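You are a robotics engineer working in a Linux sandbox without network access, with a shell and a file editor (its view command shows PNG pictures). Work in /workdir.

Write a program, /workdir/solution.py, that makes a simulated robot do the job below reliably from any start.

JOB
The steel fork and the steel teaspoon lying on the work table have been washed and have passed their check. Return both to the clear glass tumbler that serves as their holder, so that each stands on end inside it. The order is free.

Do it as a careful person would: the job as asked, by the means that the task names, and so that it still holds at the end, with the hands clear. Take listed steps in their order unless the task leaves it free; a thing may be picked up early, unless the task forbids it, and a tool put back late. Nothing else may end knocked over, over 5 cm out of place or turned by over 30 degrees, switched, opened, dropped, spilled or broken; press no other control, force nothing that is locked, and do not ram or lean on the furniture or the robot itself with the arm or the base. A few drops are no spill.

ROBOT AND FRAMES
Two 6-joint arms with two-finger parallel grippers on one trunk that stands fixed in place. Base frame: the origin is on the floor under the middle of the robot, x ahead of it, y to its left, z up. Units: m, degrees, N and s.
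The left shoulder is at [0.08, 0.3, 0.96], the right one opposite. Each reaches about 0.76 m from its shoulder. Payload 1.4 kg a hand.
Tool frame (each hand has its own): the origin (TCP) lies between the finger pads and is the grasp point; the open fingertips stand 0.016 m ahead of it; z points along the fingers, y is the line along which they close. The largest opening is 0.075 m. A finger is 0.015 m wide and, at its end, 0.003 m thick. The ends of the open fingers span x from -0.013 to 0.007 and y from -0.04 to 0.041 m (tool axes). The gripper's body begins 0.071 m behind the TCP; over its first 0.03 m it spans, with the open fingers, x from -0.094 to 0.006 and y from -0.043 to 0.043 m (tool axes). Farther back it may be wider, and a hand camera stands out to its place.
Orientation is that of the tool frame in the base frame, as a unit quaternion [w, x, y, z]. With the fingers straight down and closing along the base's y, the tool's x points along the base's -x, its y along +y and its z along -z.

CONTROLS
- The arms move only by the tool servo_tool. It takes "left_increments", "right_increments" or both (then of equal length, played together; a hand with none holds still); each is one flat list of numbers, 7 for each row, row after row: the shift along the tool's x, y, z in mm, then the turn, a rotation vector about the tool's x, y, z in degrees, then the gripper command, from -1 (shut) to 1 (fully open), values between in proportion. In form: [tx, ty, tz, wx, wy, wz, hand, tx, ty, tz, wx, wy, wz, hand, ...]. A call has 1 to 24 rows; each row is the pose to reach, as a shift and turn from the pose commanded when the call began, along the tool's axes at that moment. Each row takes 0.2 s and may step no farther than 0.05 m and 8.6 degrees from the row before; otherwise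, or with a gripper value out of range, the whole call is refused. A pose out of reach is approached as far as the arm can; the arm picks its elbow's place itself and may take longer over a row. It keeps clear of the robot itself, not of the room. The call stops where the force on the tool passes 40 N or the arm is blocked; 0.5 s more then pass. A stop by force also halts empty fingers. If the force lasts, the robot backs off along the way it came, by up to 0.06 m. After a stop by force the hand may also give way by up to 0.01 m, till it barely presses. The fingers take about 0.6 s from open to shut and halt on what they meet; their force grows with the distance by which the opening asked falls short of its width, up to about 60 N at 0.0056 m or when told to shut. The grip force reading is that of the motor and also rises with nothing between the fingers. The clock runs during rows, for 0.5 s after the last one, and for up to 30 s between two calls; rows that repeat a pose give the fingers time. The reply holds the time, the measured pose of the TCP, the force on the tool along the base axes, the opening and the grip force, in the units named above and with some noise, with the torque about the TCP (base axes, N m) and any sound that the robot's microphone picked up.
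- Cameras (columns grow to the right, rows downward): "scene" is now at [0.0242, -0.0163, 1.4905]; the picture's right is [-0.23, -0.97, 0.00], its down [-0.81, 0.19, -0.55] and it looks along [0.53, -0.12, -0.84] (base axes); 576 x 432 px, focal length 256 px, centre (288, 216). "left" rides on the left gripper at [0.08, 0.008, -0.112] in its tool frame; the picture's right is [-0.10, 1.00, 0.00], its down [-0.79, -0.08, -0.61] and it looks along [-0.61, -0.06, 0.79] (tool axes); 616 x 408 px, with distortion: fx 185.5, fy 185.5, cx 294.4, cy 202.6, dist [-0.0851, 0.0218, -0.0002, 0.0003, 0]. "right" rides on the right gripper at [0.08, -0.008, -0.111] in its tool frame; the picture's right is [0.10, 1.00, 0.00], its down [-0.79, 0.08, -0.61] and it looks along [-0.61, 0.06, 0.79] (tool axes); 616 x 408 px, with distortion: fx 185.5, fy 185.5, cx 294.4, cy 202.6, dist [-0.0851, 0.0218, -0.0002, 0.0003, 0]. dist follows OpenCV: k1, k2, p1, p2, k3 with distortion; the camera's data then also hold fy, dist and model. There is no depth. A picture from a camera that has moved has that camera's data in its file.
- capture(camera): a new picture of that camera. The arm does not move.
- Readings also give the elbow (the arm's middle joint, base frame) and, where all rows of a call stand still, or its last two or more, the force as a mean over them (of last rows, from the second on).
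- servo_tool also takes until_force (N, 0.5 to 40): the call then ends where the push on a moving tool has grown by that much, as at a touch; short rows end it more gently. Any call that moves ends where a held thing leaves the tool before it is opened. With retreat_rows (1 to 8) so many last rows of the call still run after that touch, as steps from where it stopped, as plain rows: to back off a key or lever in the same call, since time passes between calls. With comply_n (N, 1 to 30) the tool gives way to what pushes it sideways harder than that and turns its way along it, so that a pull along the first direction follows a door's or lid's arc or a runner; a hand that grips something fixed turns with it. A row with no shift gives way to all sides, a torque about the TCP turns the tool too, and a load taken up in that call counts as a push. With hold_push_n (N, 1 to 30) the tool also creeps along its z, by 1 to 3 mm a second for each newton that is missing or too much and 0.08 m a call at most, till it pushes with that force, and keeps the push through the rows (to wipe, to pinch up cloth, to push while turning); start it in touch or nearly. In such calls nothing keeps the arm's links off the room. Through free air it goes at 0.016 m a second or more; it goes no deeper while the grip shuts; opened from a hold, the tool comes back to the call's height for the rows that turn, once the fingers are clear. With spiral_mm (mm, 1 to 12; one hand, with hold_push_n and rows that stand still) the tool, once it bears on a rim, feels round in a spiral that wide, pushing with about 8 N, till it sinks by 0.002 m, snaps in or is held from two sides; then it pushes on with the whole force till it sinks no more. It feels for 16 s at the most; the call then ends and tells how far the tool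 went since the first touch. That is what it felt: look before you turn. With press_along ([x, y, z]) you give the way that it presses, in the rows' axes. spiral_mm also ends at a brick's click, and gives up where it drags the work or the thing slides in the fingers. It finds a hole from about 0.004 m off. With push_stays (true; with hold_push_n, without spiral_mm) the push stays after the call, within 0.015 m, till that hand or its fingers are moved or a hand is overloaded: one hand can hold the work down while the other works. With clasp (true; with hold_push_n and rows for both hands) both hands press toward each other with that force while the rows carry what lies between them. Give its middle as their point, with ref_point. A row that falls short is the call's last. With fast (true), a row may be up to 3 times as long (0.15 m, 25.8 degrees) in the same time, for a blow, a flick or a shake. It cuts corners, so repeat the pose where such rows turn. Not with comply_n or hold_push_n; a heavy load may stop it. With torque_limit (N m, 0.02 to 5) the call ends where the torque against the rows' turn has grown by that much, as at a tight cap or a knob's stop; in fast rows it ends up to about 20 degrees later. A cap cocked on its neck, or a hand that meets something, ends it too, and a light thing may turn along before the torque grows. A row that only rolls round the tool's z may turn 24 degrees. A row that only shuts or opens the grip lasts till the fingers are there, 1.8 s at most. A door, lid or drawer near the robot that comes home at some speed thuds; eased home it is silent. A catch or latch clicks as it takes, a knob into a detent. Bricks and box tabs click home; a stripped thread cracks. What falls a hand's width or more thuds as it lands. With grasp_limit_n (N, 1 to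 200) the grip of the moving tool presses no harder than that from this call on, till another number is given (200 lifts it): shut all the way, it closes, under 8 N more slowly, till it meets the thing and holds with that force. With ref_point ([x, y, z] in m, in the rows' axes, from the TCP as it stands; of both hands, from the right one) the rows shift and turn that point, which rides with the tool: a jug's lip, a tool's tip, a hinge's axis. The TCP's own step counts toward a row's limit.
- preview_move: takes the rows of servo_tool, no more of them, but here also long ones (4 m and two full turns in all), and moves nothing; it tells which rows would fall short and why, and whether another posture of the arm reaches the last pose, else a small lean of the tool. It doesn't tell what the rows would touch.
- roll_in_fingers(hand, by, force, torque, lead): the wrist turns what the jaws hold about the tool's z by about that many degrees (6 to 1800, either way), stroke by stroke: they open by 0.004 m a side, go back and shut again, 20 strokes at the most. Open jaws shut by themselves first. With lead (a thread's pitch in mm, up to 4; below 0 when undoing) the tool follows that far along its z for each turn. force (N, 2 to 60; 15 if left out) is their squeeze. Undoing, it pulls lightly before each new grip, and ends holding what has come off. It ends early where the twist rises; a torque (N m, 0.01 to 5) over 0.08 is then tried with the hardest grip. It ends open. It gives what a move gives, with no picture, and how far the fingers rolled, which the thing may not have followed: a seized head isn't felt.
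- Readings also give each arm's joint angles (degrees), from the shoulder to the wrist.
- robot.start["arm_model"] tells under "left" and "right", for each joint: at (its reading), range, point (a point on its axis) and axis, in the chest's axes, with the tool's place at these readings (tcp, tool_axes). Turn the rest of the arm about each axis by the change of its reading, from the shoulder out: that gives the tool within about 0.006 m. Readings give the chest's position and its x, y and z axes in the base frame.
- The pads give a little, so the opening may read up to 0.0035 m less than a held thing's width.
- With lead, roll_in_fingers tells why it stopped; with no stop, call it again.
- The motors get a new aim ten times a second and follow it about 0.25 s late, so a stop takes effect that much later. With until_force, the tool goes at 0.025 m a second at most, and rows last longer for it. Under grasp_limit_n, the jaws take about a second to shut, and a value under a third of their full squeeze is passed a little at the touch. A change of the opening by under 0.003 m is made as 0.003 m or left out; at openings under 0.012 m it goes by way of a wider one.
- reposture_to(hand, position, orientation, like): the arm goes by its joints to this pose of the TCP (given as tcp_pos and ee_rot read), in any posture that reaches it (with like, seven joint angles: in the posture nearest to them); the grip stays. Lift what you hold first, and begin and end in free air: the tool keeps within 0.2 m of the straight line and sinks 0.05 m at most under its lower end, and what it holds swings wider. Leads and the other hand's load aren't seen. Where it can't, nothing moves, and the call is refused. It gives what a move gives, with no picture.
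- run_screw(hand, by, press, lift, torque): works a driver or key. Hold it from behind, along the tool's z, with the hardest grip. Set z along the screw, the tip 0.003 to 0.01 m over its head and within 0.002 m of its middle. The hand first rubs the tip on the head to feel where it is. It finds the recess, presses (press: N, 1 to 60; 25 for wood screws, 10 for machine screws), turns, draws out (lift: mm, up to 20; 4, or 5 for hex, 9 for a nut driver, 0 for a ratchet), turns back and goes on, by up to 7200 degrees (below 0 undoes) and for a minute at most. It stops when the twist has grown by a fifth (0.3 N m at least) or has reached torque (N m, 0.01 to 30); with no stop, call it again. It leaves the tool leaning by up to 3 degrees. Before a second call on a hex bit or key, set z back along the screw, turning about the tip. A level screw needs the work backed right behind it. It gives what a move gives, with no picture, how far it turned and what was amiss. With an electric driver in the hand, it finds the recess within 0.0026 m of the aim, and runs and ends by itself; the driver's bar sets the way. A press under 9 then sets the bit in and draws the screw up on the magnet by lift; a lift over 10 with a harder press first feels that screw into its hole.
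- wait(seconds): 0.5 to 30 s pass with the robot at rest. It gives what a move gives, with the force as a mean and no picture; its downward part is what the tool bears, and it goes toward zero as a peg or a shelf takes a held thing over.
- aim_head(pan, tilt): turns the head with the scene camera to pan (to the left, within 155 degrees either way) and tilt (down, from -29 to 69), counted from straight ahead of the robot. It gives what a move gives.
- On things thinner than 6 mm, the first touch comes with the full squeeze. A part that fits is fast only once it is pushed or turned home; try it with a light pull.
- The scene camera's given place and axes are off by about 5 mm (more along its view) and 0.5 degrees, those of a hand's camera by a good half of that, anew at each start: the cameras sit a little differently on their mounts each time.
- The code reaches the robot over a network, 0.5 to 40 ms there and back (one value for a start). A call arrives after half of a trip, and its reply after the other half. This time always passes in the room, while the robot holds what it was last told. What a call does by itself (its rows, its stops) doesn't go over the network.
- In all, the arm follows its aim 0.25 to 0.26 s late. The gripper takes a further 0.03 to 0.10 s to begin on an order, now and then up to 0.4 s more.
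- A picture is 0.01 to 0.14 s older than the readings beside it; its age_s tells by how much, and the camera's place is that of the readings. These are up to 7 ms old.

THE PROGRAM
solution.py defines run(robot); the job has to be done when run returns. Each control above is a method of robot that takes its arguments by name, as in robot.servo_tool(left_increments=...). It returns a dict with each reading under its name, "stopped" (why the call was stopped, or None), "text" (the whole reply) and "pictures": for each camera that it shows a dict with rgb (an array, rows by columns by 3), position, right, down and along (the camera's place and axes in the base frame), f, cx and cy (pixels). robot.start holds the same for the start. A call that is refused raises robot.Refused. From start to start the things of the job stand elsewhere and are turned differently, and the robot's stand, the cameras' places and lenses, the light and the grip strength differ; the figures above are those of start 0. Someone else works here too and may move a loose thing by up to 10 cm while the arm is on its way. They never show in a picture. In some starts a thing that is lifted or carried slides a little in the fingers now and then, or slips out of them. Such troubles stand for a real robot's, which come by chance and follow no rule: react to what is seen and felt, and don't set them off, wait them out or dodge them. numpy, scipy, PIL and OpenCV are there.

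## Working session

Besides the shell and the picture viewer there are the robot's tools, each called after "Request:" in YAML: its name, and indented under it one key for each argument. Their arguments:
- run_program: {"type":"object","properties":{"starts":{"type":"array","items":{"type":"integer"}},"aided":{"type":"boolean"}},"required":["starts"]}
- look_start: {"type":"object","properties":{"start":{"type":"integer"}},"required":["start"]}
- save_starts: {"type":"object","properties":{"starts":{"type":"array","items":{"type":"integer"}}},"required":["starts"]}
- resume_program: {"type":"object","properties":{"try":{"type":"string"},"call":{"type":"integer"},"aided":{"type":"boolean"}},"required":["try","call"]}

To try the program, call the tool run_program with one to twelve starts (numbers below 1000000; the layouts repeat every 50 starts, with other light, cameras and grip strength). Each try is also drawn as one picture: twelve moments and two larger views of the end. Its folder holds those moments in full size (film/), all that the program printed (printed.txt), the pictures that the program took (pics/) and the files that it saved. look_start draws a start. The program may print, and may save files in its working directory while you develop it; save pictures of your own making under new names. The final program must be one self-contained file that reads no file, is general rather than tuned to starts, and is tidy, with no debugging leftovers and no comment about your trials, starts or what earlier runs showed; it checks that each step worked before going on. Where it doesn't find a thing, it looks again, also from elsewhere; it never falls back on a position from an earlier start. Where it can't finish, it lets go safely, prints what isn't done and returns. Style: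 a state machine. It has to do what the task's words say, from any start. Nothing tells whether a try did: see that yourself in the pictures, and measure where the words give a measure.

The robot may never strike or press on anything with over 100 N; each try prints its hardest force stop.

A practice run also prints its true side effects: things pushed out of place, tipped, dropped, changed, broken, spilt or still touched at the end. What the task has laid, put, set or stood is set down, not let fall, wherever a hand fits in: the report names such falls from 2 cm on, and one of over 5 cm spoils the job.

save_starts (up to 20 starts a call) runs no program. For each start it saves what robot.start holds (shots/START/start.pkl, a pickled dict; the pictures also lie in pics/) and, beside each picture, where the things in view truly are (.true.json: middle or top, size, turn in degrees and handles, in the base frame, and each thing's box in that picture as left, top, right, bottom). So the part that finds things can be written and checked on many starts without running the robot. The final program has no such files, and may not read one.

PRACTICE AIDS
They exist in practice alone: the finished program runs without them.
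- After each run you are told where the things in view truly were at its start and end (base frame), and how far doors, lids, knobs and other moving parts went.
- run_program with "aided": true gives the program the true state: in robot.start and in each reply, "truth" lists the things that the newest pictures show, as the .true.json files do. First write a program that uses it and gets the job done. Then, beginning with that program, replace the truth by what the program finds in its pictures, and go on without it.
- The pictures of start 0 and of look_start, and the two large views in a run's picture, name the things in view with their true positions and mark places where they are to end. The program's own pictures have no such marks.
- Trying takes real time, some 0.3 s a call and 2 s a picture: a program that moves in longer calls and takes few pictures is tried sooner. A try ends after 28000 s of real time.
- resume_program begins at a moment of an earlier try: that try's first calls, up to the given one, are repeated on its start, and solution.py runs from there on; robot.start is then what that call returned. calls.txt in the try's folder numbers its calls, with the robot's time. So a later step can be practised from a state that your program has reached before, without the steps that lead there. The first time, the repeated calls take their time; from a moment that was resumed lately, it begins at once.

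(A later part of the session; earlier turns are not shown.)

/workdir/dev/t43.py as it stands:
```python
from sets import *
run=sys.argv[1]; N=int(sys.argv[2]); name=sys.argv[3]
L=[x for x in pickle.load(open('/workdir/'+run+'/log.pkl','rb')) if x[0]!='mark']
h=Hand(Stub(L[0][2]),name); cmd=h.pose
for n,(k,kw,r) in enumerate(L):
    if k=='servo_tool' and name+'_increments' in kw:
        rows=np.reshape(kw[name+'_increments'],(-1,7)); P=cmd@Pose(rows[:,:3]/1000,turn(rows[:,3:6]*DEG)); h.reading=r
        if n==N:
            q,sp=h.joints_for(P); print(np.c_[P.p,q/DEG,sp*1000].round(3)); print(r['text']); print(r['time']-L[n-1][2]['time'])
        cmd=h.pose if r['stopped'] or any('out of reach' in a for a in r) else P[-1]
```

```bash
cd /workdir; cat runs/024_start77/printed.txt; cat runs/024_start77/trace.txt | cut -c1-250; grep -n -i "stopp\|force" runs/024_start77/calls_log.txt | cut -c1-400
```

```text
Setback in step 'lay': the left hand was stopped: stopped in row 9 (left hand): the held thing left the tool; the commanded pose is now the measured one
Setback in step 'sight': the right hand was stopped: stopped in row 11 (right hand): the held thing left the tool; the commanded pose is now the measured one
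Setback in step 'insert': the left hand was stopped: stopped in row 13 (left hand): the force on the tool passed its limit at 40 N (the readings are from after the stop); the commanded pose is now the measured one
Setback in step 'pinch': the left hand was stopped: stopped in row 7 (left hand): the held thing left the tool; the commanded pose is now the measured one
The teaspoon stands in the glass.
The fork stands in the glass.
      find_rim 0.77 [ 1 -2]
      find_lying teaspoon 0.87 at [ 0.485 -0.148  0.907] hd 124 err [ 6 -4  0] yaw 124.0 tilt 0 z [0.9, 0.914]
      find_lying fork 0.79 at [0.439 0.22  0.911] hd -167 err [ 5 -5  0] yaw -167.0 tilt 0 z [0.9, 0.922]
      find_lying fork 0.79 at [0.439 0.22  0.911] hd -167 err [ 5 -5  0] yaw -167.0 tilt 0 z [0.9, 0.922]
FLIP fork -3
      find_near fork 0.53 at [0.442 0.223 0.908] hd -171 err [ 8 -2 -3] yaw -167.0 tilt 0 z [0.9, 0.922]
      find_near fork/down 0.41 at [0.437 0.225 0.912] hd -174 err [3 0 1] yaw -167.0 tilt 0 z [0.9, 0.922]
      find_near fork/edge 0.42 at [0.444 0.226 0.904] hd -179 err [10  1 -7] yaw -167.0 tilt 0 z [0.9, 0.922]
      find_near fork/edge 0.48 at [0.453 0.223 0.906] hd -170 err [19 -2 -5] yaw -167.0 tilt 0 z [0.9, 0.922]
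      find_near fork 0.67 at [0.431 0.228 0.918] hd -172 err [-3  3  7] yaw -167.0 tilt 0 z [0.9, 0.922]
      find_near fork 0.76 at [0.431 0.227 0.912] hd -170 err [-3  2  1] yaw -167.0 tilt 0 z [0.9, 0.922]
flip gap 0.0022
   !! 21 stopped in row 9 (left hand): the held thing left the tool; the commanded pose is now the measured one None []
      find_rim 0.83 [ 1 -3]
      find_lying teaspoon 0.86 at [ 0.485 -0.148  0.907] hd 123 err [ 6 -4  0] yaw 124.0 tilt 0 z [0.9, 0.914]
      find_lying fork 0.81 at [0.438 0.213 0.911] hd 161 err [ 4 -6  0] yaw 161.0 tilt 0 z [0.9, 0.922]
      find_lying fork 0.81 at [0.438 0.213 0.911] hd 161 err [ 4 -6  0] yaw 161.0 tilt 0 z [0.9, 0.922]
rise call 26 t 45   
survey call 26 t 45   
    look scene call 28 
      find_rim 0.83 [ 1 -3]
      find_lying teaspoon 0.86 at [ 0.485 -0.148  0.907] hd 123 err [ 6 -4  0] yaw 124.0 tilt 0 z [0.9, 0.914]
      find_lying fork 0.81 at [0.437 0.213 0.911] hd 161 err [ 3 -6  0] yaw 161.0 tilt 0 z [0.9, 0.922]
      find_lying fork 0.81 at [0.437 0.213 0.911] hd 161 err [ 3 -6  0] yaw 161.0 tilt 0 z [0.9, 0.922]
plan call 28 t 46   
      grasp right z [-0.23  0.   -0.97] x [ 0.97  0.   -0.23] st 0.094 awk 0.1 lay None 0.0s
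approach call 28 t 46   
    look right call 30 
      find_near teaspoon 0.90 at [ 0.474 -0.136  0.903] hd 125 err [-5  8 -4] yaw 124.0 tilt 0 z [0.9, 0.914]
pinch call 30 t 52   
    look right call 38 
      find_near teaspoon 0.88 at [ 0.477 -0.139  0.905] hd 125 err [-2  5 -2] yaw 124.0 tilt 0 z [0.9, 0.914]
sight call 40 t 67 gap 5.9  
   !! 41 stopped in row 11 (right hand): the held thing left the tool; the commanded pose is now the measured one None []
  SETBACK Setback('the right hand was stopped: stopped in row 11 (right hand): the held thing left the tool; the commanded pose is now the measured one')
recover call 41 t 70 gap 0.0  
survey call 42 t 72   
    look scene call 45 
      find_rim 0.82 [ 1 -1]
      find_lying teaspoon 0.87 at [ 0.595 -0.116  0.907] hd 155 err [ 3 -2  0] yaw 154.0 tilt 13 z [0.897, 0.918]
      find_lying fork 0.81 at [0.438 0.213 0.911] hd 161 err [ 4 -6  0] yaw 161.0 tilt 0 z [0.9, 0.922]
      find_lying fork 0.81 at [0.438 0.213 0.911] hd 161 err [ 4 -6  0] yaw 161.0 tilt 0 z [0.9, 0.922]
plan call 45 t 78   
      grasp right z [-0.5  -0.15 -0.85] x [ 0.87 -0.09 -0.49] st 0.078 awk 1.0 lay (array([ 0.43, -0.15,  0.9 ]), 150) 1.8s
approach call 45 t 78   
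    look right call 47 
      find_near teaspoon 0.84 at [ 0.591 -0.111  0.9  ] hd 157 err [-1  3 -7] yaw 154.0 tilt 13 z [0.897, 0.918]
pinch call 47 t 86   
    look right call 54 
      find_near teaspoon 0.75 at [ 0.589 -0.111  0.904] hd 157 err [-3  3 -3] yaw 154.0 tilt 13 z [0.897, 0.918]
lay call 56 t 100 gap 5.0  
survey call 65 t 113   
    look scene call 68 
      find_rim 0.82 [ 1 -3]
      find_lying teaspoon 0.83 at [ 0.44  -0.151  0.907] hd 152 err [ 3 -3  0] yaw 152.0 tilt 0 z [0.9, 0.914]
      find_lying fork 0.81 at [0.437 0.213 0.911] hd 161 err [ 3 -6  0] yaw 161.0 tilt 0 z [0.9, 0.922]
      find_lying fork 0.81 at [0.437 0.213 0.911] hd 161 err [ 3 -6  0] yaw 161.0 tilt 0 z [0.9, 0.922]
plan call 68 t 118   
      grasp right z [-0.12  0.   -0.99] x [ 0.99  0.   -0.12] st 0.094 awk 0.0 lay None 0.0s
approach call 68 t 118   
    look right call 70 
      find_near teaspoon 0.91 at [ 0.429 -0.144  0.903] hd 154 err [-8  4 -4] yaw 152.0 tilt 0 z [0.9, 0.914]
pinch call 70 t 124   
    look right call 78 
      find_near teaspoon 0.84 at [ 0.432 -0.145  0.905] hd 153 err [-5  3 -2] yaw 152.0 tilt 0 z [0.9, 0.914]
sight call 80 t 138 gap 6.0  
    look right call 82 
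      sight_rim 0.86 give [ 1.2 -2.4  0.8] glass [ 6 -3]
insert call 82 t 142 gap 6.2 true-model(ahead,left,up) [-4  3  4] z [1.045, 1.172] tilt 58 lag 1 cost 1.2
    look scene call 86 true-model(ahead,left,up) [-5  6  4] z [1.025, 1.165] tilt 81 lag 0
      find_rim 0.80 [ 1 -1]
      find_rim 0.80 [ 1 -1]
release call 92 t 157 gap 6.0 true-model(ahead,left,up) [-5  5  4] z [0.918, 1.057] tilt 75 lag 3 
survey call 96 t 167   
    look scene call 99 
      find_rim 0.79 [ 2 -2]
      find_standing teaspoon 0.63 at [ 0.75  -0.074  0.968] hd -166 err [ 3 -3  1] yaw -167.0 tilt 54 z [0.907, 1.028]
      find_lying teaspoon 0.50 at [0.419 0.221 0.907] hd 168 err [-328  292  -60] yaw -167.0 tilt 54 z [0.907, 1.028]
      find_lying fork 0.82 at [0.438 0.213 0.911] hd 161 err [ 4 -6  0] yaw 161.0 tilt 0 z [0.9, 0.922]
      find_lying teaspoon 0.27 at [0.879 0.386 0.907] hd -171 err [132 457 -60] yaw -167.0 tilt 54 z [0.907, 1.028]
plan call 99 t 174   
      grasp left z [-0.12  0.   -0.99] x [ 0.99  0.   -0.12] st 0.126 awk 0.0 lay None 1.7s
approach call 99 t 174   
    look left call 101 
      find_near fork 0.83 at [0.431 0.215 0.916] hd 159 err [-3 -4  5] yaw 161.0 tilt 0 z [0.9, 0.922]
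pinch call 101 t 181   
    look left call 108 
      find_near fork 0.74 at [0.431 0.216 0.912] hd 159 err [-3 -3  1] yaw 161.0 tilt 0 z [0.9, 0.922]
sight call 110 t 194 gap 7.8  
    look left call 112 
      sight_rim 0.59 give [-1.   4.9 -2. ] glass [-13   2]
insert call 112 t 198 gap 7.8 true-model(ahead,left,up) [ 3  1 -5] z [0.967, 1.155] tilt 67 lag -5 cost 2.5
    look scene call 117 true-model(ahead,left,up) [ 1 -2  3] z [1.017, 1.211] tilt 104 lag -9
      find_rim 0.80 [ 2 -1]
      find_rim 0.80 [ 2 -1]
   !! 123 stopped in row 13 (left hand): the force on the tool passed its limit at 40 N (the readings are from after the stop); the commanded pose is now the measured one None []
  SETBACK Setback('the left hand was stopped: stopped in row 13 (left hand): the force on the tool passed its limit at 40 N (the readings are from after the stop); the commanded pose is now the measured one')
recover call 123 t 218 gap 7.6  
survey call 136 t 242   
    look scene call 139 
      find_rim 0.76 [ 2 -3]
      find_standing teaspoon 0.60 at [ 0.754 -0.082  0.969] hd -154 err [ 1 -2  0] yaw -150.0 tilt 58 z [0.905, 1.034]
      find_lying teaspoon 0.48 at [0.473 0.192 0.907] hd 164 err [-280  272  -62] yaw -150.0 tilt 58 z [0.905, 1.034]
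      find_lying fork 0.72 at [0.447 0.205 0.911] hd 161 err [ 5 -5  0] yaw 160.0 tilt 0 z [0.9, 0.922]
      find_lying teaspoon 0.27 at [0.879 0.386 0.907] hd -171 err [126 466 -62] yaw -150.0 tilt 58 z [0.905, 1.034]
plan call 139 t 247   
      grasp left z [-0.12  0.   -0.99] x [ 0.99  0.   -0.12] st 0.126 awk 0.0 lay None 1.7s
approach call 139 t 247   
    look left call 141 
      find_near fork 0.81 at [0.443 0.206 0.914] hd 158 err [ 1 -4  3] yaw 160.0 tilt 0 z [0.9, 0.922]
pinch call 141 t 255   
    look left call 150 
      find_near fork 0.79 at [0.441 0.206 0.913] hd 158 err [-1 -4  2] yaw 160.0 tilt 0 z [0.9, 0.922]
   !! 152 stopped in row 7 (left hand): the held thing left the tool; the commanded pose is now the measured one None []
  SETBACK Setback('the left hand was stopped: stopped in row 7 (left hand): the held thing left the tool; the commanded pose is now the measured one')
recover call 152 t 270 gap 0.0  
survey call 153 t 272   
    look scene call 156 
      find_rim 0.78 [ 2 -3]
      find_standing teaspoon 0.60 at [ 0.754 -0.082  0.969] hd -153 err [ 1 -2  0] yaw -150.0 tilt 58 z [0.905, 1.034]
      find_lying teaspoon 0.46 at [0.441 0.205 0.907] hd 167 err [-312  285  -62] yaw -150.0 tilt 58 z [0.905, 1.034]
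      find_lying fork 0.74 at [0.447 0.203 0.911] hd 161 err [ 3 -5  0] yaw 161.0 tilt 0 z [0.9, 0.922]
      find_lying teaspoon 0.27 at [0.879 0.386 0.907] hd -171 err [126 466 -62] yaw -150.0 tilt 58 z [0.905, 1.034]
plan call 156 t 277   
      grasp left z [-0.17  0.   -0.98] x [ 0.98  0.   -0.17] st 0.102 awk 0.1 lay (array([ 0.37, -0.03,  0.9 ]), 105) 1.8s
approach call 156 t 277   
    look left call 158 
      find_near fork 0.86 at [0.446 0.201 0.914] hd 159 err [ 2 -7  3] yaw 161.0 tilt 0 z [0.9, 0.922]
pinch call 158 t 285   
    look left call 165 
      find_near fork 0.73 at [0.441 0.204 0.913] hd 159 err [-3 -4  2] yaw 161.0 tilt 0 z [0.9, 0.922]
lay call 167 t 298 gap 6.8  
survey call 173 t 309   
    look scene call 177 
      find_rim 0.77 [ 2 -3]
      find_standing teaspoon 0.60 at [ 0.754 -0.082  0.969] hd -153 err [ 1 -2  0] yaw -150.0 tilt 58 z [0.905, 1.034]
      find_lying teaspoon 0.51 at [ 0.374 -0.004  0.907] hd 113 err [-379   76  -62] yaw -150.0 tilt 58 z [0.905, 1.034]
      find_lying fork 0.79 at [ 0.379 -0.025  0.911] hd 108 err [ 5 -6  0] yaw 107.0 tilt 0 z [0.9, 0.922]
      find_lying teaspoon 0.26 at [0.879 0.386 0.907] hd -171 err [126 466 -62] yaw -150.0 tilt 58 z [0.905, 1.034]
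plan call 177 t 318   
      grasp right z [-0.12  0.   -0.99] x [ 0.99  0.   -0.12] st 0.126 awk 0.0 lay None 0.0s
approach call 177 t 318   
    look right call 179 
      find_near fork 0.84 at [ 0.373 -0.019  0.908] hd 108 err [-1  0 -3] yaw 107.0 tilt 0 z [0.9, 0.922]
pinch call 179 t 324   
    look right call 187 
      find_near fork 0.79 at [ 0.374 -0.017  0.909] hd 108 err [ 0  2 -2] yaw 107.0 tilt 0 z [0.9, 0.922]
sight call 189 t 338 gap 7.8  
    look right call 191 
      sight_rim 0.82 give [ 0.9 -2.5  1.2] glass [ 7 -3]
insert call 191 t 343 gap 7.8 true-model(ahead,left,up) [-5  3  1] z [1.009, 1.188] tilt 59 lag -5 cost 1.0
    look scene call 195 true-model(ahead,left,up) [-5  5  2] z [1.022, 1.219] tilt 87 lag -3
      find_rim 0.77 [ 2 -3]
      find_rim 0.77 [ 2 -3]
release call 202 t 363 gap 7.8 true-model(ahead,left,up) [-5  3  3] z [0.916, 1.111] tilt 76 lag -4 
survey call 206 t 373   
    look scene call 209 
      find_rim 0.72 [ 2 -2]
      find_standing teaspoon 0.37 at [ 0.763 -0.071  0.975] hd -118 err [ 0 -1  0] yaw -113.0 tilt 75 z [0.905, 1.045]
      find_standing fork 0.47 at [ 0.769 -0.079  0.989] hd -178 err [ 3 -3 -1] yaw -177.0 tilt 58 z [0.902, 1.078]
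      find_standing teaspoon 0.28 at [ 0.765 -0.066  0.978] hd -95 err [2 4 3] yaw -113.0 tilt 75 z [0.905, 1.045]
      find_lying teaspoon 0.26 at [0.879 0.386 0.907] hd -171 err [116 456 -68] yaw -113.0 tilt 75 z [0.905, 1.045]
      find_lying fork 0.19 at [0.882 0.388 0.911] hd -176 err [116 464 -79] yaw -177.0 tilt 58 z [0.902, 1.078]
plan call 209 t 379   
finish call 209 t 379   
report call 209 t 379   
END 209 379.4 [('fork', array([31,  1, -2]), [0.902, 1.078], 58), ('teaspoon', array([ 28,   7, -17]), [0.905, 1.045], 75)]
21:21 left 14 35.7 [0.4323, 0.2275, 0.9791] [0.0, 1.4, -0.6] 0.0 45.0 stopped in row 9 (left hand): the held thing left the tool; the commanded pose is now the measured one [] [('f', [0.434, 0.219, 0.911], 161.0, 0, [0.9, 0.922]), ('t', [0.479, -0.144, 0.907], 124.0, 0, [0.9, 0.914])] [0.735, -0.077, 0.912]
41:41 right 19 69.8 [0.5737, -0.0855, 1.0093] [-10.0, -3.8, -5.7] 0.0 45.1 stopped in row 11 (right hand): the held thing left the tool; the commanded pose is now the measured one [] [('f', [0.434, 0.219, 0.911], 161.0, 0, [0.9, 0.922]), ('t', [0.592, -0.114, 0.907], 154.0, 13, [0.897, 0.918])] [0.735, -0.077, 0.912]
123:123 left 14 218.3 [0.7234, -0.0771, 1.0539] [10.1, -5.6, -0.5] 0.0076 42.8 stopped in row 13 (left hand): the force on the tool passed its limit at 40 N (the readings are from after the stop); the commanded pose is now the measured one [] [('f', [0.729, -0.071, 1.011], 166.0, 85, [0.913, 1.109]), ('t', [0.753, -0.079, 0.969], -151.0, 57, [0.906, 1.032])] [0.735, -0.077, 0.912]
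152:152 left 7 270.1 [0.469, 0.1952, 0.9514] [-0.2, 0.0, 0.2] 0.0 28.1 stopped in row 7 (left hand): the held thing left the tool; the commanded pose is now the measured one [] [('f', [0.444, 0.208, 0.911], 161.0, 0, [0.9, 0.922]), ('t', [0.753, -0.08, 0.969], -150.0, 58, [0.905, 1.034])] [0.735, -0.077, 0.912]
```

```bash
cd /workdir; python dev/ins.py runs/024_start77 118 136;  cd dev; python t43.py runs/024_start77 123 left 2>&1 | head -40; for n in 119 120 121 122; do python t43.py runs/024_start77 $n left 2>&1 | grep -B20 '^time' | grep '\[' ; done
```

```text
118 l d [ -2.   1. -13.] q [ 60.   41.3 -28.9] rows 6 tcp [-27.  14. 221.] pitch -18 F [10. -6.  1.] w 7.7 g [ 0.735 -0.077] | t c [12.  6. 55.] tilt 54 z [0.907, 1.028] | f c [ -4.   6. 178.] tilt 103 z [0.992, 1.187]
119 l d [ -4.   2. -21.] q [ 58.6  48.7 -34.8] rows 8 tcp [-30.  16. 201.] pitch -18 F [ 9. -5.  0.] w 7.7 g [ 0.735 -0.077] | t c [12.  6. 55.] tilt 54 z [0.907, 1.028] | f c [ -7.   7. 158.] tilt 103 z [0.973, 1.168]
120 l d [  4.  -5. -24.] q [ 58.1  46.9 -29. ] rows 5 tcp [-30.  14. 198.] pitch -14 F [-14.   8.  -3.] w 7.7 g [ 0.735 -0.077] | t c [12.  1. 55.] tilt 54 z [0.906, 1.029] | f c [ -8.   9. 156.] tilt 100 z [0.97, 1.166]
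121 l d [  9.  -9. -41.] q [ 64.   37.7 -24.1] rows 8 tcp [-19.   6. 181.] pitch -12 F [-14.   7.  -2.] w 7.6 g [ 0.735 -0.077] | t c [16. -2. 56.] tilt 55 z [0.907, 1.03] | f c [  1.   4. 141.] tilt 96 z [0.955, 1.152]
122 l d [  6.  -7. -37.] q [ 66.5  34.8 -25.2] rows 6 tcp [-16.   3. 179.] pitch -14 F [-13.   9.   3.] w 7.6 g [ 0.735 -0.077] | t c [16. -2. 56.] tilt 55 z [0.907, 1.03] | f c [  3.   3. 141.] tilt 95 z [0.955, 1.152]
123 l d [-1.  1. 50.] q [ 71.4  24.3 -10.2] rows 14 tcp [-12.  -0. 142.] pitch -5 F [10. -6. -0.] w 7.6 g [ 0.735 -0.077] | t c [18. -2. 57.] tilt 57 z [0.906, 1.032] | f c [-6.  6. 99.] tilt 85 z [0.913, 1.109]
124 l d [-7.  2. 15.] q [ 65.3  36.7 -21.9] rows 10 tcp [-18.   3. 164.] pitch -10 F [11. -6.  0.] w 7.6 g [ 0.735 -0.077] | t c [18. -3. 57.] tilt 58 z [0.905, 1.034] | f c [ -1.   3. 121.] tilt 90 z [0.935, 1.131]
125 l d [-14.  11.  39.] q [ 58.8  45.2 -28.3] rows 7 tcp [-29.  12. 200.] pitch -14 F [15. -8.  1.] w 7.6 g [ 0.735 -0.077] | t c [18. -3. 57.] tilt 58 z [0.905, 1.034] | f c [-10.   6. 157.] tilt 95 z [0.971, 1.168]
126 l d [-8.  7. 22.] q [ 56.9  49.  -35.8] rows 4 tcp [-36.  17. 224.] pitch -20 F [ 9. -6.  1.] w 7.6 g [ 0.735 -0.077] | t c [18. -3. 57.] tilt 58 z [0.905, 1.034] | f c [-13.   9. 184.] tilt 101 z [0.998, 1.194]
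127 l d [ 2. -1. 21.] q [ 56.3  42.8 -31.3] rows 6 tcp [-39.  18. 264.] pitch -22 F [-4.  2. -0.] w 7.6 g [ 0.735 -0.077] | t c [18. -3. 57.] tilt 58 z [0.905, 1.034] | f c [-16.  10. 225.] tilt 103 z [1.04, 1.235]
128 l d [ 1. -0. 13.] q [ 57.5  37.9 -27.3] rows 5 tcp [-37.  18. 275.] pitch -22 F [ 0. -1. -1.] w 7.6 g [ 0.735 -0.077] | t c [18. -3. 57.] tilt 58 z [0.905, 1.034] | f c [-15.  10. 236.] tilt 102 z [1.05, 1.246]
129 l d [-96. 159. 382.] q [33.2 66.1 71.7] rows 21 tcp [-276.  279.   44.] pitch 81 F [ 4. -1.  1.] w 7.5 g [ 0.735 -0.077] | t c [18. -3. 57.] tilt 58 z [0.905, 1.034] | f c [-294.  287.   35.] tilt 3 z [0.931, 0.963]
130 l d [  1.  -1. -28.] q [33.4 72.5 65.4] rows 7 tcp [-276.  279.   15.] pitch 81 F [ 5. -2.  2.] w 7.5 g [ 0.735 -0.077] | t c [18. -3. 57.] tilt 58 z [0.905, 1.034]
131 l d [ 0. -0. -4.] q [33.4 73.1 64.6] rows 2 tcp [-276.  279.   12.] pitch 81 F [ 3. -1.  1.] w 7.5 g [ 0.735 -0.077] | t c [18. -3. 57.] tilt 58 z [0.905, 1.034]
132 l d [ 0. -0. -4.] q [33.4 73.5 64.1] rows 2 tcp [-276.  278.   10.] pitch 81 F [ 4. -2.  2.] w 7.5 g [ 0.735 -0.077] | t c [18. -3. 57.] tilt 58 z [0.905, 1.034]
133 l d [ 0. -0. -4.] q [33.4 74.2 63.4] rows 2 tcp [-276.  279.    7.] pitch 81 F [ 5. -2.  3.] w 7.5 g [ 0.735 -0.077] | t c [18. -3. 57.] tilt 58 z [0.905, 1.034]
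134 l d [ 0. -0. -4.] q [33.2 74.6 63. ] rows 2 tcp [-276.  279.    7.] pitch 81 F [ 6. -2.  4.] w 7.5 g [ 0.735 -0.077] | t c [18. -3. 57.] tilt 58 z [0.905, 1.034]
135 l d [0. 0. 0.] q [33.1 74.9 62.7] rows 4 tcp [-276.  277.    7.] pitch 80 F [ 4. -2.  4.] w 23.4 g [ 0.735 -0.077] | t c [18. -3. 57.] tilt 58 z [0.905, 1.034]
136 l d [-1.  1. 44.] q [32.7 67.7 71. ] rows 8 tcp [-280.  279.   40.] pitch 81 F [-3.  0. -2.] w 23.5 g [ 0.735 -0.077] | t c [18. -3. 57.] tilt 58 z [0.905, 1.034]
[[  0.726  -0.074   1.036 -29.449  70.211  32.309 -18.592   0.316   0.63    6.745]
 [  0.726  -0.074   1.043 -29.456  70.389  30.385 -16.846   0.323   0.63    5.421]
 [  0.726  -0.074   1.049 -29.462  70.701  28.415 -15.188   0.329   0.631   4.214]
 [  0.726  -0.075   1.054 -29.467  71.141  26.375 -13.588   0.334   0.632   3.124]
 [  0.726  -0.075   1.059 -29.471  71.716  24.225 -12.013   0.338   0.632   2.15 ]
 [  0.726  -0.075   1.063 -29.475  72.46   21.878 -10.41    0.342   0.632   1.294]
 [  0.726  -0.075   1.066 -29.478  73.491  19.078  -8.641   0.345   0.633   0.556]
 [  0.726  -0.075   1.068 -29.48   75.813  13.761  -5.645   0.347   0.633  -2.595]
 [  0.726  -0.075   1.07  -29.482  75.594  13.761  -5.427   0.349   0.633  -2.595]
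 [  0.726  -0.075   1.072 -29.484  75.427  13.761  -5.26    0.351   0.633  -2.595]
 [  0.726  -0.075   1.073 -29.485  75.323  13.761  -5.156   0.352   0.634  -2.595]
 [  0.726  -0.075   1.074 -29.486  75.218  13.761  -5.05    0.353   0.634  -2.595]
 [  0.725  -0.074   1.077 -29.489  74.822  13.761  -4.655   0.356   0.634  -2.595]
 [  0.723  -0.073   1.083 -29.494  74.153  13.761  -3.985   0.361   0.634  -2.595]]
time: 218.3
left_tcp_pos: [0.7234, -0.0771, 1.0539]
left_ee_rot: [0.711, 0.173, 0.656, -0.185]
left_wrist_force: [10.1, -5.6, -0.5]
left_ft_torque: [0.02, 0.02, 0.01]
left_width: 0.0076
left_finger_force: 42.8
left_joint angles: [29.7, 71.4, 0.0, 24.3, -10.2, 90.4, -0.2]
left_elbow: [0.2951, 0.1661, 1.044]
right_tcp_pos: [0.2422, -0.5168, 1.0782]
right_ee_rot: [0.342, 0.392, 0.839, -0.161]
right_wrist_force: [-0.5, 0.2, 0.2]
right_ft_torque: [0.02, 0.01, 0.03]
right_width: 0.0241
right_finger_force: 0.0
right_joint angles: [-49.8, -25.1, 0.0, 110.0, 50.7, 90.3, 0.2]
right_elbow: [0.001, -0.23, 1.1989]
left joints allow a turn about the tool's z of: [110.0, -110.0]
chest position: [0.0001, 0.0, 0.96]
chest axes: [[1.0, 0.0, 0.0], [0.0, 1.0, 0.0], [0.0, 0.0, 1.0]]
head pan, tilt: [0.0, 48.0]
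stops so far: 1, the hardest at 40 N
stopped in row 13 (left hand): the force on the tool passed its limit at 40 N (the readings are from after the stop); the commanded pose is now the measured one
3.1000000000000227
[[  0.708  -0.055   1.153 -28.596  59.247  40.636 -29.955  -0.646   0.395  14.127]
 [  0.708  -0.055   1.15  -28.594  58.967  41.766 -30.806  -0.649   0.394  15.335]
 [  0.707  -0.055   1.148 -28.592  58.704  42.893 -31.669  -0.651   0.393  16.586]
 [  0.707  -0.054   1.145 -28.589  58.457  44.016 -32.546  -0.653   0.392  17.882]
 [  0.707  -0.054   1.142 -28.587  58.228  45.136 -33.436  -0.655   0.392  19.222]
 [  0.706  -0.054   1.139 -28.584  58.015  46.253 -34.341  -0.658   0.391  20.606]
 [  0.706  -0.054   1.135 -28.582  57.821  47.368 -35.262  -0.66    0.39   22.034]
 [  0.705  -0.053   1.134 -28.58   57.731  47.925 -35.728  -0.662   0.389  22.764]]
[[  0.706  -0.054   1.131 -28.617  57.947  47.511 -34.779  -0.622   0.41   22.221]
 [  0.708  -0.056   1.124 -28.689  58.436  46.571 -32.825  -0.542   0.448  21.008]
 [  0.709  -0.057   1.118 -28.76   58.992  45.499 -30.845  -0.463   0.482  19.667]
 [  0.711  -0.059   1.113 -28.822  59.553  44.412 -29.027  -0.392   0.508  18.35 ]
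 [  0.711  -0.06    1.11  -28.85   59.834  43.867 -28.172  -0.359   0.519  17.707]]
[[  0.712  -0.06    1.107 -28.878  60.357  43.278 -27.647  -0.328   0.529  17.025]
 [  0.714  -0.062   1.1   -28.93   61.381  42.084 -26.618  -0.27    0.546  15.682]
 [  0.716  -0.064   1.093 -28.976  62.367  40.886 -25.623  -0.217   0.559  14.389]
 [  0.718  -0.065   1.087 -29.019  63.319  39.683 -24.658  -0.168   0.571  13.147]
 [  0.719  -0.066   1.082 -29.057  64.244  38.474 -23.717  -0.124   0.58   11.954]
 [  0.721  -0.067   1.077 -29.093  65.145  37.259 -22.798  -0.083   0.587  10.812]
 [  0.722  -0.068   1.072 -29.125  66.025  36.037 -21.897  -0.045   0.594   9.72 ]
 [  0.722  -0.069   1.07  -29.14   66.459  35.423 -21.453  -0.027   0.597   9.193]]
[[  0.723  -0.069   1.066 -29.171  66.774  35.323 -21.318   0.007   0.602   9.108]
 [  0.723  -0.071   1.059 -29.233  67.439  35.049 -21.01    0.075   0.611   8.879]
 [  0.724  -0.072   1.051 -29.294  68.154  34.675 -20.651   0.143   0.618   8.571]
 [  0.725  -0.073   1.044 -29.354  68.922  34.195 -20.238   0.211   0.624   8.183]
 [  0.726  -0.074   1.036 -29.415  69.745  33.6   -19.767   0.278   0.628   7.714]
 [  0.726  -0.074   1.033 -29.445  70.179  33.257 -19.507   0.312   0.629   7.451]]
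```

```bash
cd /workdir; cat dev/spy2.py; cat dev/t42.py; cat dev/sum2.sh; cat dev/build.sh dev/mk.sh
```

```text
import pickle, time
np.set_printoptions(precision=3,suppress=True,linewidth=200)
TR=None
def tr(*a): print(*a,file=TR,flush=True)
def mm(v): return (np.asarray(v)*1000).round().astype(int)
class Spy:
    def __init__(s,robot):
        s.r=robot; s.start=robot.start; s.Refused=robot.Refused; s.log=[('start',{},robot.start)]; s.truth={}; s.note(robot.start); s.f=open('calls_log.txt','w'); s.n=0; s.t=0
    def note(s,r):
        s.t=r.get('time',getattr(s,'t',0))
        for t in r.get('truth',[]):
            if 'centre' in t: s.truth[t['name']]=t
            elif t['name']=='tumbler': s.truth['floor']=t
    def __getattr__(s,k):
        def f(**kw):
            r=getattr(s.r,k)(**kw); s.note(r); s.n+=1; s.log.append((k,kw,r))
            h='left' if 'left_increments' in kw else 'right'
            if k=='servo_tool': print(s.n,h,len(kw[h+'_increments'])//7,r['time'],r[h+'_tcp_pos'],r[h+'_wrist_force'],r[h+'_width'],r[h+'_finger_force'],r['stopped'],[(a,b) for a,b in r.items() if 'reach' in a or 'heard' in a],[(n[0],t['centre'],t['yaw'],t['tilt'],t['foot_top_z']) for n,t in s.truth.items() if n in('fork','teaspoon')],s.truth.get('floor',{}).get('top'),file=s.f,flush=True)
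            else: print(s.n,k,kw,file=s.f,flush=True)
            if k=='servo_tool' and (r['stopped'] or 'heard' in r or any('reach' in a for a in r)): tr('   !!',s.n,r['stopped'],r.get('heard'),[b for a,b in r.items() if 'reach' in a])
            return r
        return f
def _wrap(owner,name,show):
    old=getattr(owner,name) if owner else globals()[name]
    def new(*a,**k):
        t=time.time(); r=old(*a,**k); show(r,a,time.time()-t); return r
    new.__name__=name
    if owner: setattr(owner,name,new)
    else: globals()[name]=new
def run(robot):
    global TR; TR=open('trace.txt','w'); R=Spy(robot); T=R.truth; cur=['']
    def tg(): return np.r_[T['floor']['top'][:2],RIM_Z] if 'floor' in T else np.zeros(3)
    def perr(sh,pose):
        t=T.get(sh.name); c=pose.place(np.array([[0,0,0.011 if sh is FORK else 0.007]]))[0]
        return f"at {c} hd {azimuth_of(pose.R[:,0])/DEG:.0f}"+(f" err {mm(c-t['centre'])} yaw {t['yaw']} tilt {t['tilt']} z {t['foot_top_z']}" if t else '')
    for n in('find_lying','find_near','find_standing'):
        _wrap(Tabletop,n,lambda r,a,t,n=n: tr(f"      {n} {a[1].name}{'' if a[1] in PIECES else '/edge' if a[1].bends_mm else '/down'} {r[1]:.2f} {perr(a[1],r[0])}"))
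    _wrap(None,'find_rim',lambda r,a,t: tr(f"      find_rim {r[1]:.2f} {mm(r[0]-tg())[:2]}"))
    _wrap(None,'sight_rim',lambda r,a,t: tr(f"      sight_rim {r[2]:.2f} give {(rotation_vector(r[0].R)/DEG).round(1)} glass {mm(r[1]-tg())[:2]}"))
    _wrap(None,'plan_grasp',lambda r,a,t: r and tr(f"      grasp {r[0].hand.name} z {r[0].tool.R[:,2].round(2)} x {r[0].tool.R[:,0].round(2)} st {r[0].station:.3f} awk {r[0].awkwardness:.1f} lay",None if r[1] is None else (r[1].p,round(azimuth_of(r[1].R[:,0])/DEG)),f"{t:.1f}s"))
    if 'pre' in globals(): pre(R)
    J=Job(R)
    def rel():
        if J.hold is None or J.shape.name not in T: return ''
        c=J.hand.pose.place(J.hold.points(np.array([[0,0,0.011 if J.shape is FORK else 0.007]])))[0]; t=T[J.shape.name]
        a=level(azimuth_of(J.glass-J.hand.base)); e=(t['centre']-tg())-(c-J.glass)
        return f"true-model(ahead,left,up) {mm([e@a,np.cross(a,e)[2],e[2]])} z {t['foot_top_z']} tilt {t['tilt']} lag {J.hand.lag*1000:.0f}"
    look=J.look
    def look2(camera):
        h=J.hold
        R.log.append(('mark',dict(tag=cur[0],shape=J.shape and J.shape.name,glass=J.glass,scene_glass=J.glass_in_scene,hand=J.grasp and J.hand.name,station=h and h.station,piece=h and (h.piece.p,h.piece.R),
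            places={k.name:(v.p,v.R) for k,v in J.places.items()},in_glass={k.name:(v.p,v.R) for k,v in J.in_glass.items()}),{}))
        tr(f"    look {camera} call {R.n+1}",rel() if cur[0]=='insert' else ''); return look(camera)
    J.look=look2
    for name in 'rise survey scout plan approach pinch lay sight insert release recover give_up finish report'.split():
        def mk(name,old):
            def new():
                cur[0]=name; tr(f"{name} call {R.n} t {R.t:.0f}",(f"gap {J.hand.gap*1000:.1f}" if J.hold else ''),rel() if name in('insert','release') else '',f"cost {J.insertion.cost:.1f}" if name=='insert' else '')
                if name=='release': R.log.append(('mark',dict(tag='release',rd=J.hand.reading,truth=dict(T)),{}))
                try: return old()
                except Exception as e: tr('  SETBACK',repr(e)); raise
            new.__name__=name; return new
        setattr(J,name,mk(name,getattr(J,name)))
    try: J.run()
    finally:
        pickle.dump(R.log,open('log.pkl','wb')); tr('END',R.n,R.t,[(n,mm(t['centre']-tg()),t['foot_top_z'],t['tilt']) for n,t in T.items() if n in('fork','teaspoon')])
from sets import *
import m, m_old
st=pickle.load(open('/workdir/shots/0/start.pkl','rb'))
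S=starts()
for s in sorted(S,key=lambda s:-s['truth']['floor']['top'][0])[::3]:
    g=np.r_[s['truth']['floor']['top'][:2],RIM_Z]; line=f"{s['id']:7} {g[:2]} "
    for name in('SPOON','FORK'):
      for n in('left','right'):
        for M in(m_old,m):
            sh=getattr(M,name); h=M.Hand(Stub(st),n); best=None
            for gr,c in M.stand_grasps(h,sh,g,[],0.006):
                if best is None or c+gr.awkwardness<best[0]: best=(c+gr.awkwardness,gr)
            if best is None: line+=' |     --      '; continue
            hold=M.Hold(h,sh,sh.stand_at,best[1].tool.inverse(),M.IDENTITY); ins=M.plan_insertion(hold,g,[])
            if ins is None: line+=f' | {best[0]:4.1f}   --   '; continue
            tip=ins.above.place(hold.points(sh.spine(1)))[0]; a=level(azimuth_of(g-h.base))
            line+=f" | {best[0]:4.1f} t{(tip-g)@a*1000:3.0f} p{-np.arcsin(ins.above.R[2,2])/DEG:3.0f}"
    print(line)
for d in "$@"; do python - "$d" <<'Q'
import re,sys
d=sys.argv[1]; t=open(d+'/trace.txt').read()
f=lambda p: re.findall(p,t)
print(d[5:],'near',' '.join(x[1:] for x in f(r'find_near \w+ (\S+)')),'| rim',' '.join(x[1:] for x in f(r'sight_rim (\S+)')),'| rel',[(g,e.split(),z) for g,e,z in f(r'release call \d+ t \d+ gap (\S+) true-model\S+ \[(.*?)\] z \[(\S+),')].__repr__().replace("'",''),'| scouts',len(f('\nscout')),'| stand',' '.join(x for x in f(r'find_standing \w+ (\S+)')[-3:]))
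Q
done
cd /workdir; python - <<'P'
import glob
parts=[open(f).read().strip('\n') for f in sorted(glob.glob('src/*.py'))]
open('dev/m.py','w').write('\n\n\n'.join(parts)+'\n')
P
cd /workdir; sh dev/build.sh; cat dev/m.py dev/spy2.py > solution.py; python -c "import ast;ast.parse(open('solution.py').read())"
```

```bash
cd /workdir; ls runs/024_start77/pics | head -50; ls runs/024_start77/film; python - <<'E'
import pickle
L=[x for x in pickle.load(open('runs/024_start77/log.pkl','rb')) if x[0]!='mark']
for n in (118,119,120,121,122,123):
    for t in L[n][2].get('truth',[]):
        if t['name'] in('fork','teaspoon'): print(n,{k:v for k,v in t.items() if k not in('box',)})
E
```

```text
000_left.json
000_left.png
000_right.json
000_right.png
000_scene.json
000_scene.png
005_scene.json
005_scene.png
008_left.json
008_left.png
014_left.json
014_left.png
023_left.json
023_left.png
032_scene.json
032_scene.png
035_scene.json
035_scene.png
038_right.json
038_right.png
047_right.json
047_right.png
057_scene.json
057_scene.png
060_right.json
060_right.png
068_right.json
068_right.png
086_scene.json
086_scene.png
088_right.json
088_right.png
098_right.json
098_right.png
103_right.json
103_right.png
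107_scene.json
107_scene.png
122_scene.json
122_scene.png
124_left.json
124_left.png
132_left.json
132_left.png
137_left.json
137_left.png
143_scene.json
143_scene.png
168_scene.json
168_scene.png
00_0s.png
01_18s.png
02_46s.png
03_70s.png
04_92s.png
05_117s.png
06_156s.png
07_194s.png
08_232s.png
09_276s.png
10_351s.png
11_379s.png
118 {'name': 'fork', 'centre': [0.731, -0.071, 1.09], 'size': [0.195, 0.025, 0.022], 'yaw': -34.0, 'tilt': 103, 'foot_top_z': [0.992, 1.187], 'handles': [[0.729, -0.07, 1.117]]}
118 {'name': 'teaspoon', 'centre': [0.747, -0.071, 0.967], 'size': [0.14, 0.029, 0.014], 'yaw': -167.0, 'tilt': 54, 'foot_top_z': [0.907, 1.028], 'handles': [[0.758, -0.068, 0.983]]}
119 {'name': 'fork', 'centre': [0.728, -0.07, 1.07], 'size': [0.195, 0.025, 0.022], 'yaw': -34.0, 'tilt': 103, 'foot_top_z': [0.973, 1.168], 'handles': [[0.726, -0.068, 1.098]]}
119 {'name': 'teaspoon', 'centre': [0.747, -0.071, 0.967], 'size': [0.14, 0.029, 0.014], 'yaw': -167.0, 'tilt': 54, 'foot_top_z': [0.907, 1.028], 'handles': [[0.758, -0.068, 0.983]]}
120 {'name': 'fork', 'centre': [0.727, -0.068, 1.068], 'size': [0.195, 0.025, 0.022], 'yaw': -37.0, 'tilt': 100, 'foot_top_z': [0.97, 1.166], 'handles': [[0.727, -0.067, 1.095]]}
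120 {'name': 'teaspoon', 'centre': [0.747, -0.076, 0.967], 'size': [0.14, 0.029, 0.014], 'yaw': -174.0, 'tilt': 54, 'foot_top_z': [0.906, 1.029], 'handles': [[0.759, -0.074, 0.983]]}
121 {'name': 'fork', 'centre': [0.736, -0.073, 1.053], 'size': [0.195, 0.025, 0.022], 'yaw': -43.0, 'tilt': 96, 'foot_top_z': [0.955, 1.152], 'handles': [[0.737, -0.073, 1.081]]}
121 {'name': 'teaspoon', 'centre': [0.751, -0.079, 0.968], 'size': [0.14, 0.029, 0.014], 'yaw': -168.0, 'tilt': 55, 'foot_top_z': [0.907, 1.03], 'handles': [[0.762, -0.076, 0.984]]}
122 {'name': 'fork', 'centre': [0.738, -0.074, 1.053], 'size': [0.195, 0.025, 0.022], 'yaw': -46.0, 'tilt': 95, 'foot_top_z': [0.955, 1.152], 'handles': [[0.739, -0.074, 1.081]]}
122 {'name': 'teaspoon', 'centre': [0.751, -0.079, 0.968], 'size': [0.14, 0.029, 0.014], 'yaw': -167.0, 'tilt': 55, 'foot_top_z': [0.907, 1.03], 'handles': [[0.762, -0.076, 0.984]]}
123 {'name': 'fork', 'centre': [0.729, -0.071, 1.011], 'size': [0.195, 0.025, 0.022], 'yaw': 166.0, 'tilt': 85, 'foot_top_z': [0.913, 1.109], 'handles': [[0.734, -0.074, 1.038]]}
123 {'name': 'teaspoon', 'centre': [0.753, -0.079, 0.969], 'size': [0.14, 0.029, 0.014], 'yaw': -151.0, 'tilt': 57, 'foot_top_z': [0.906, 1.032], 'handles': [[0.762, -0.074, 0.985]]}
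```

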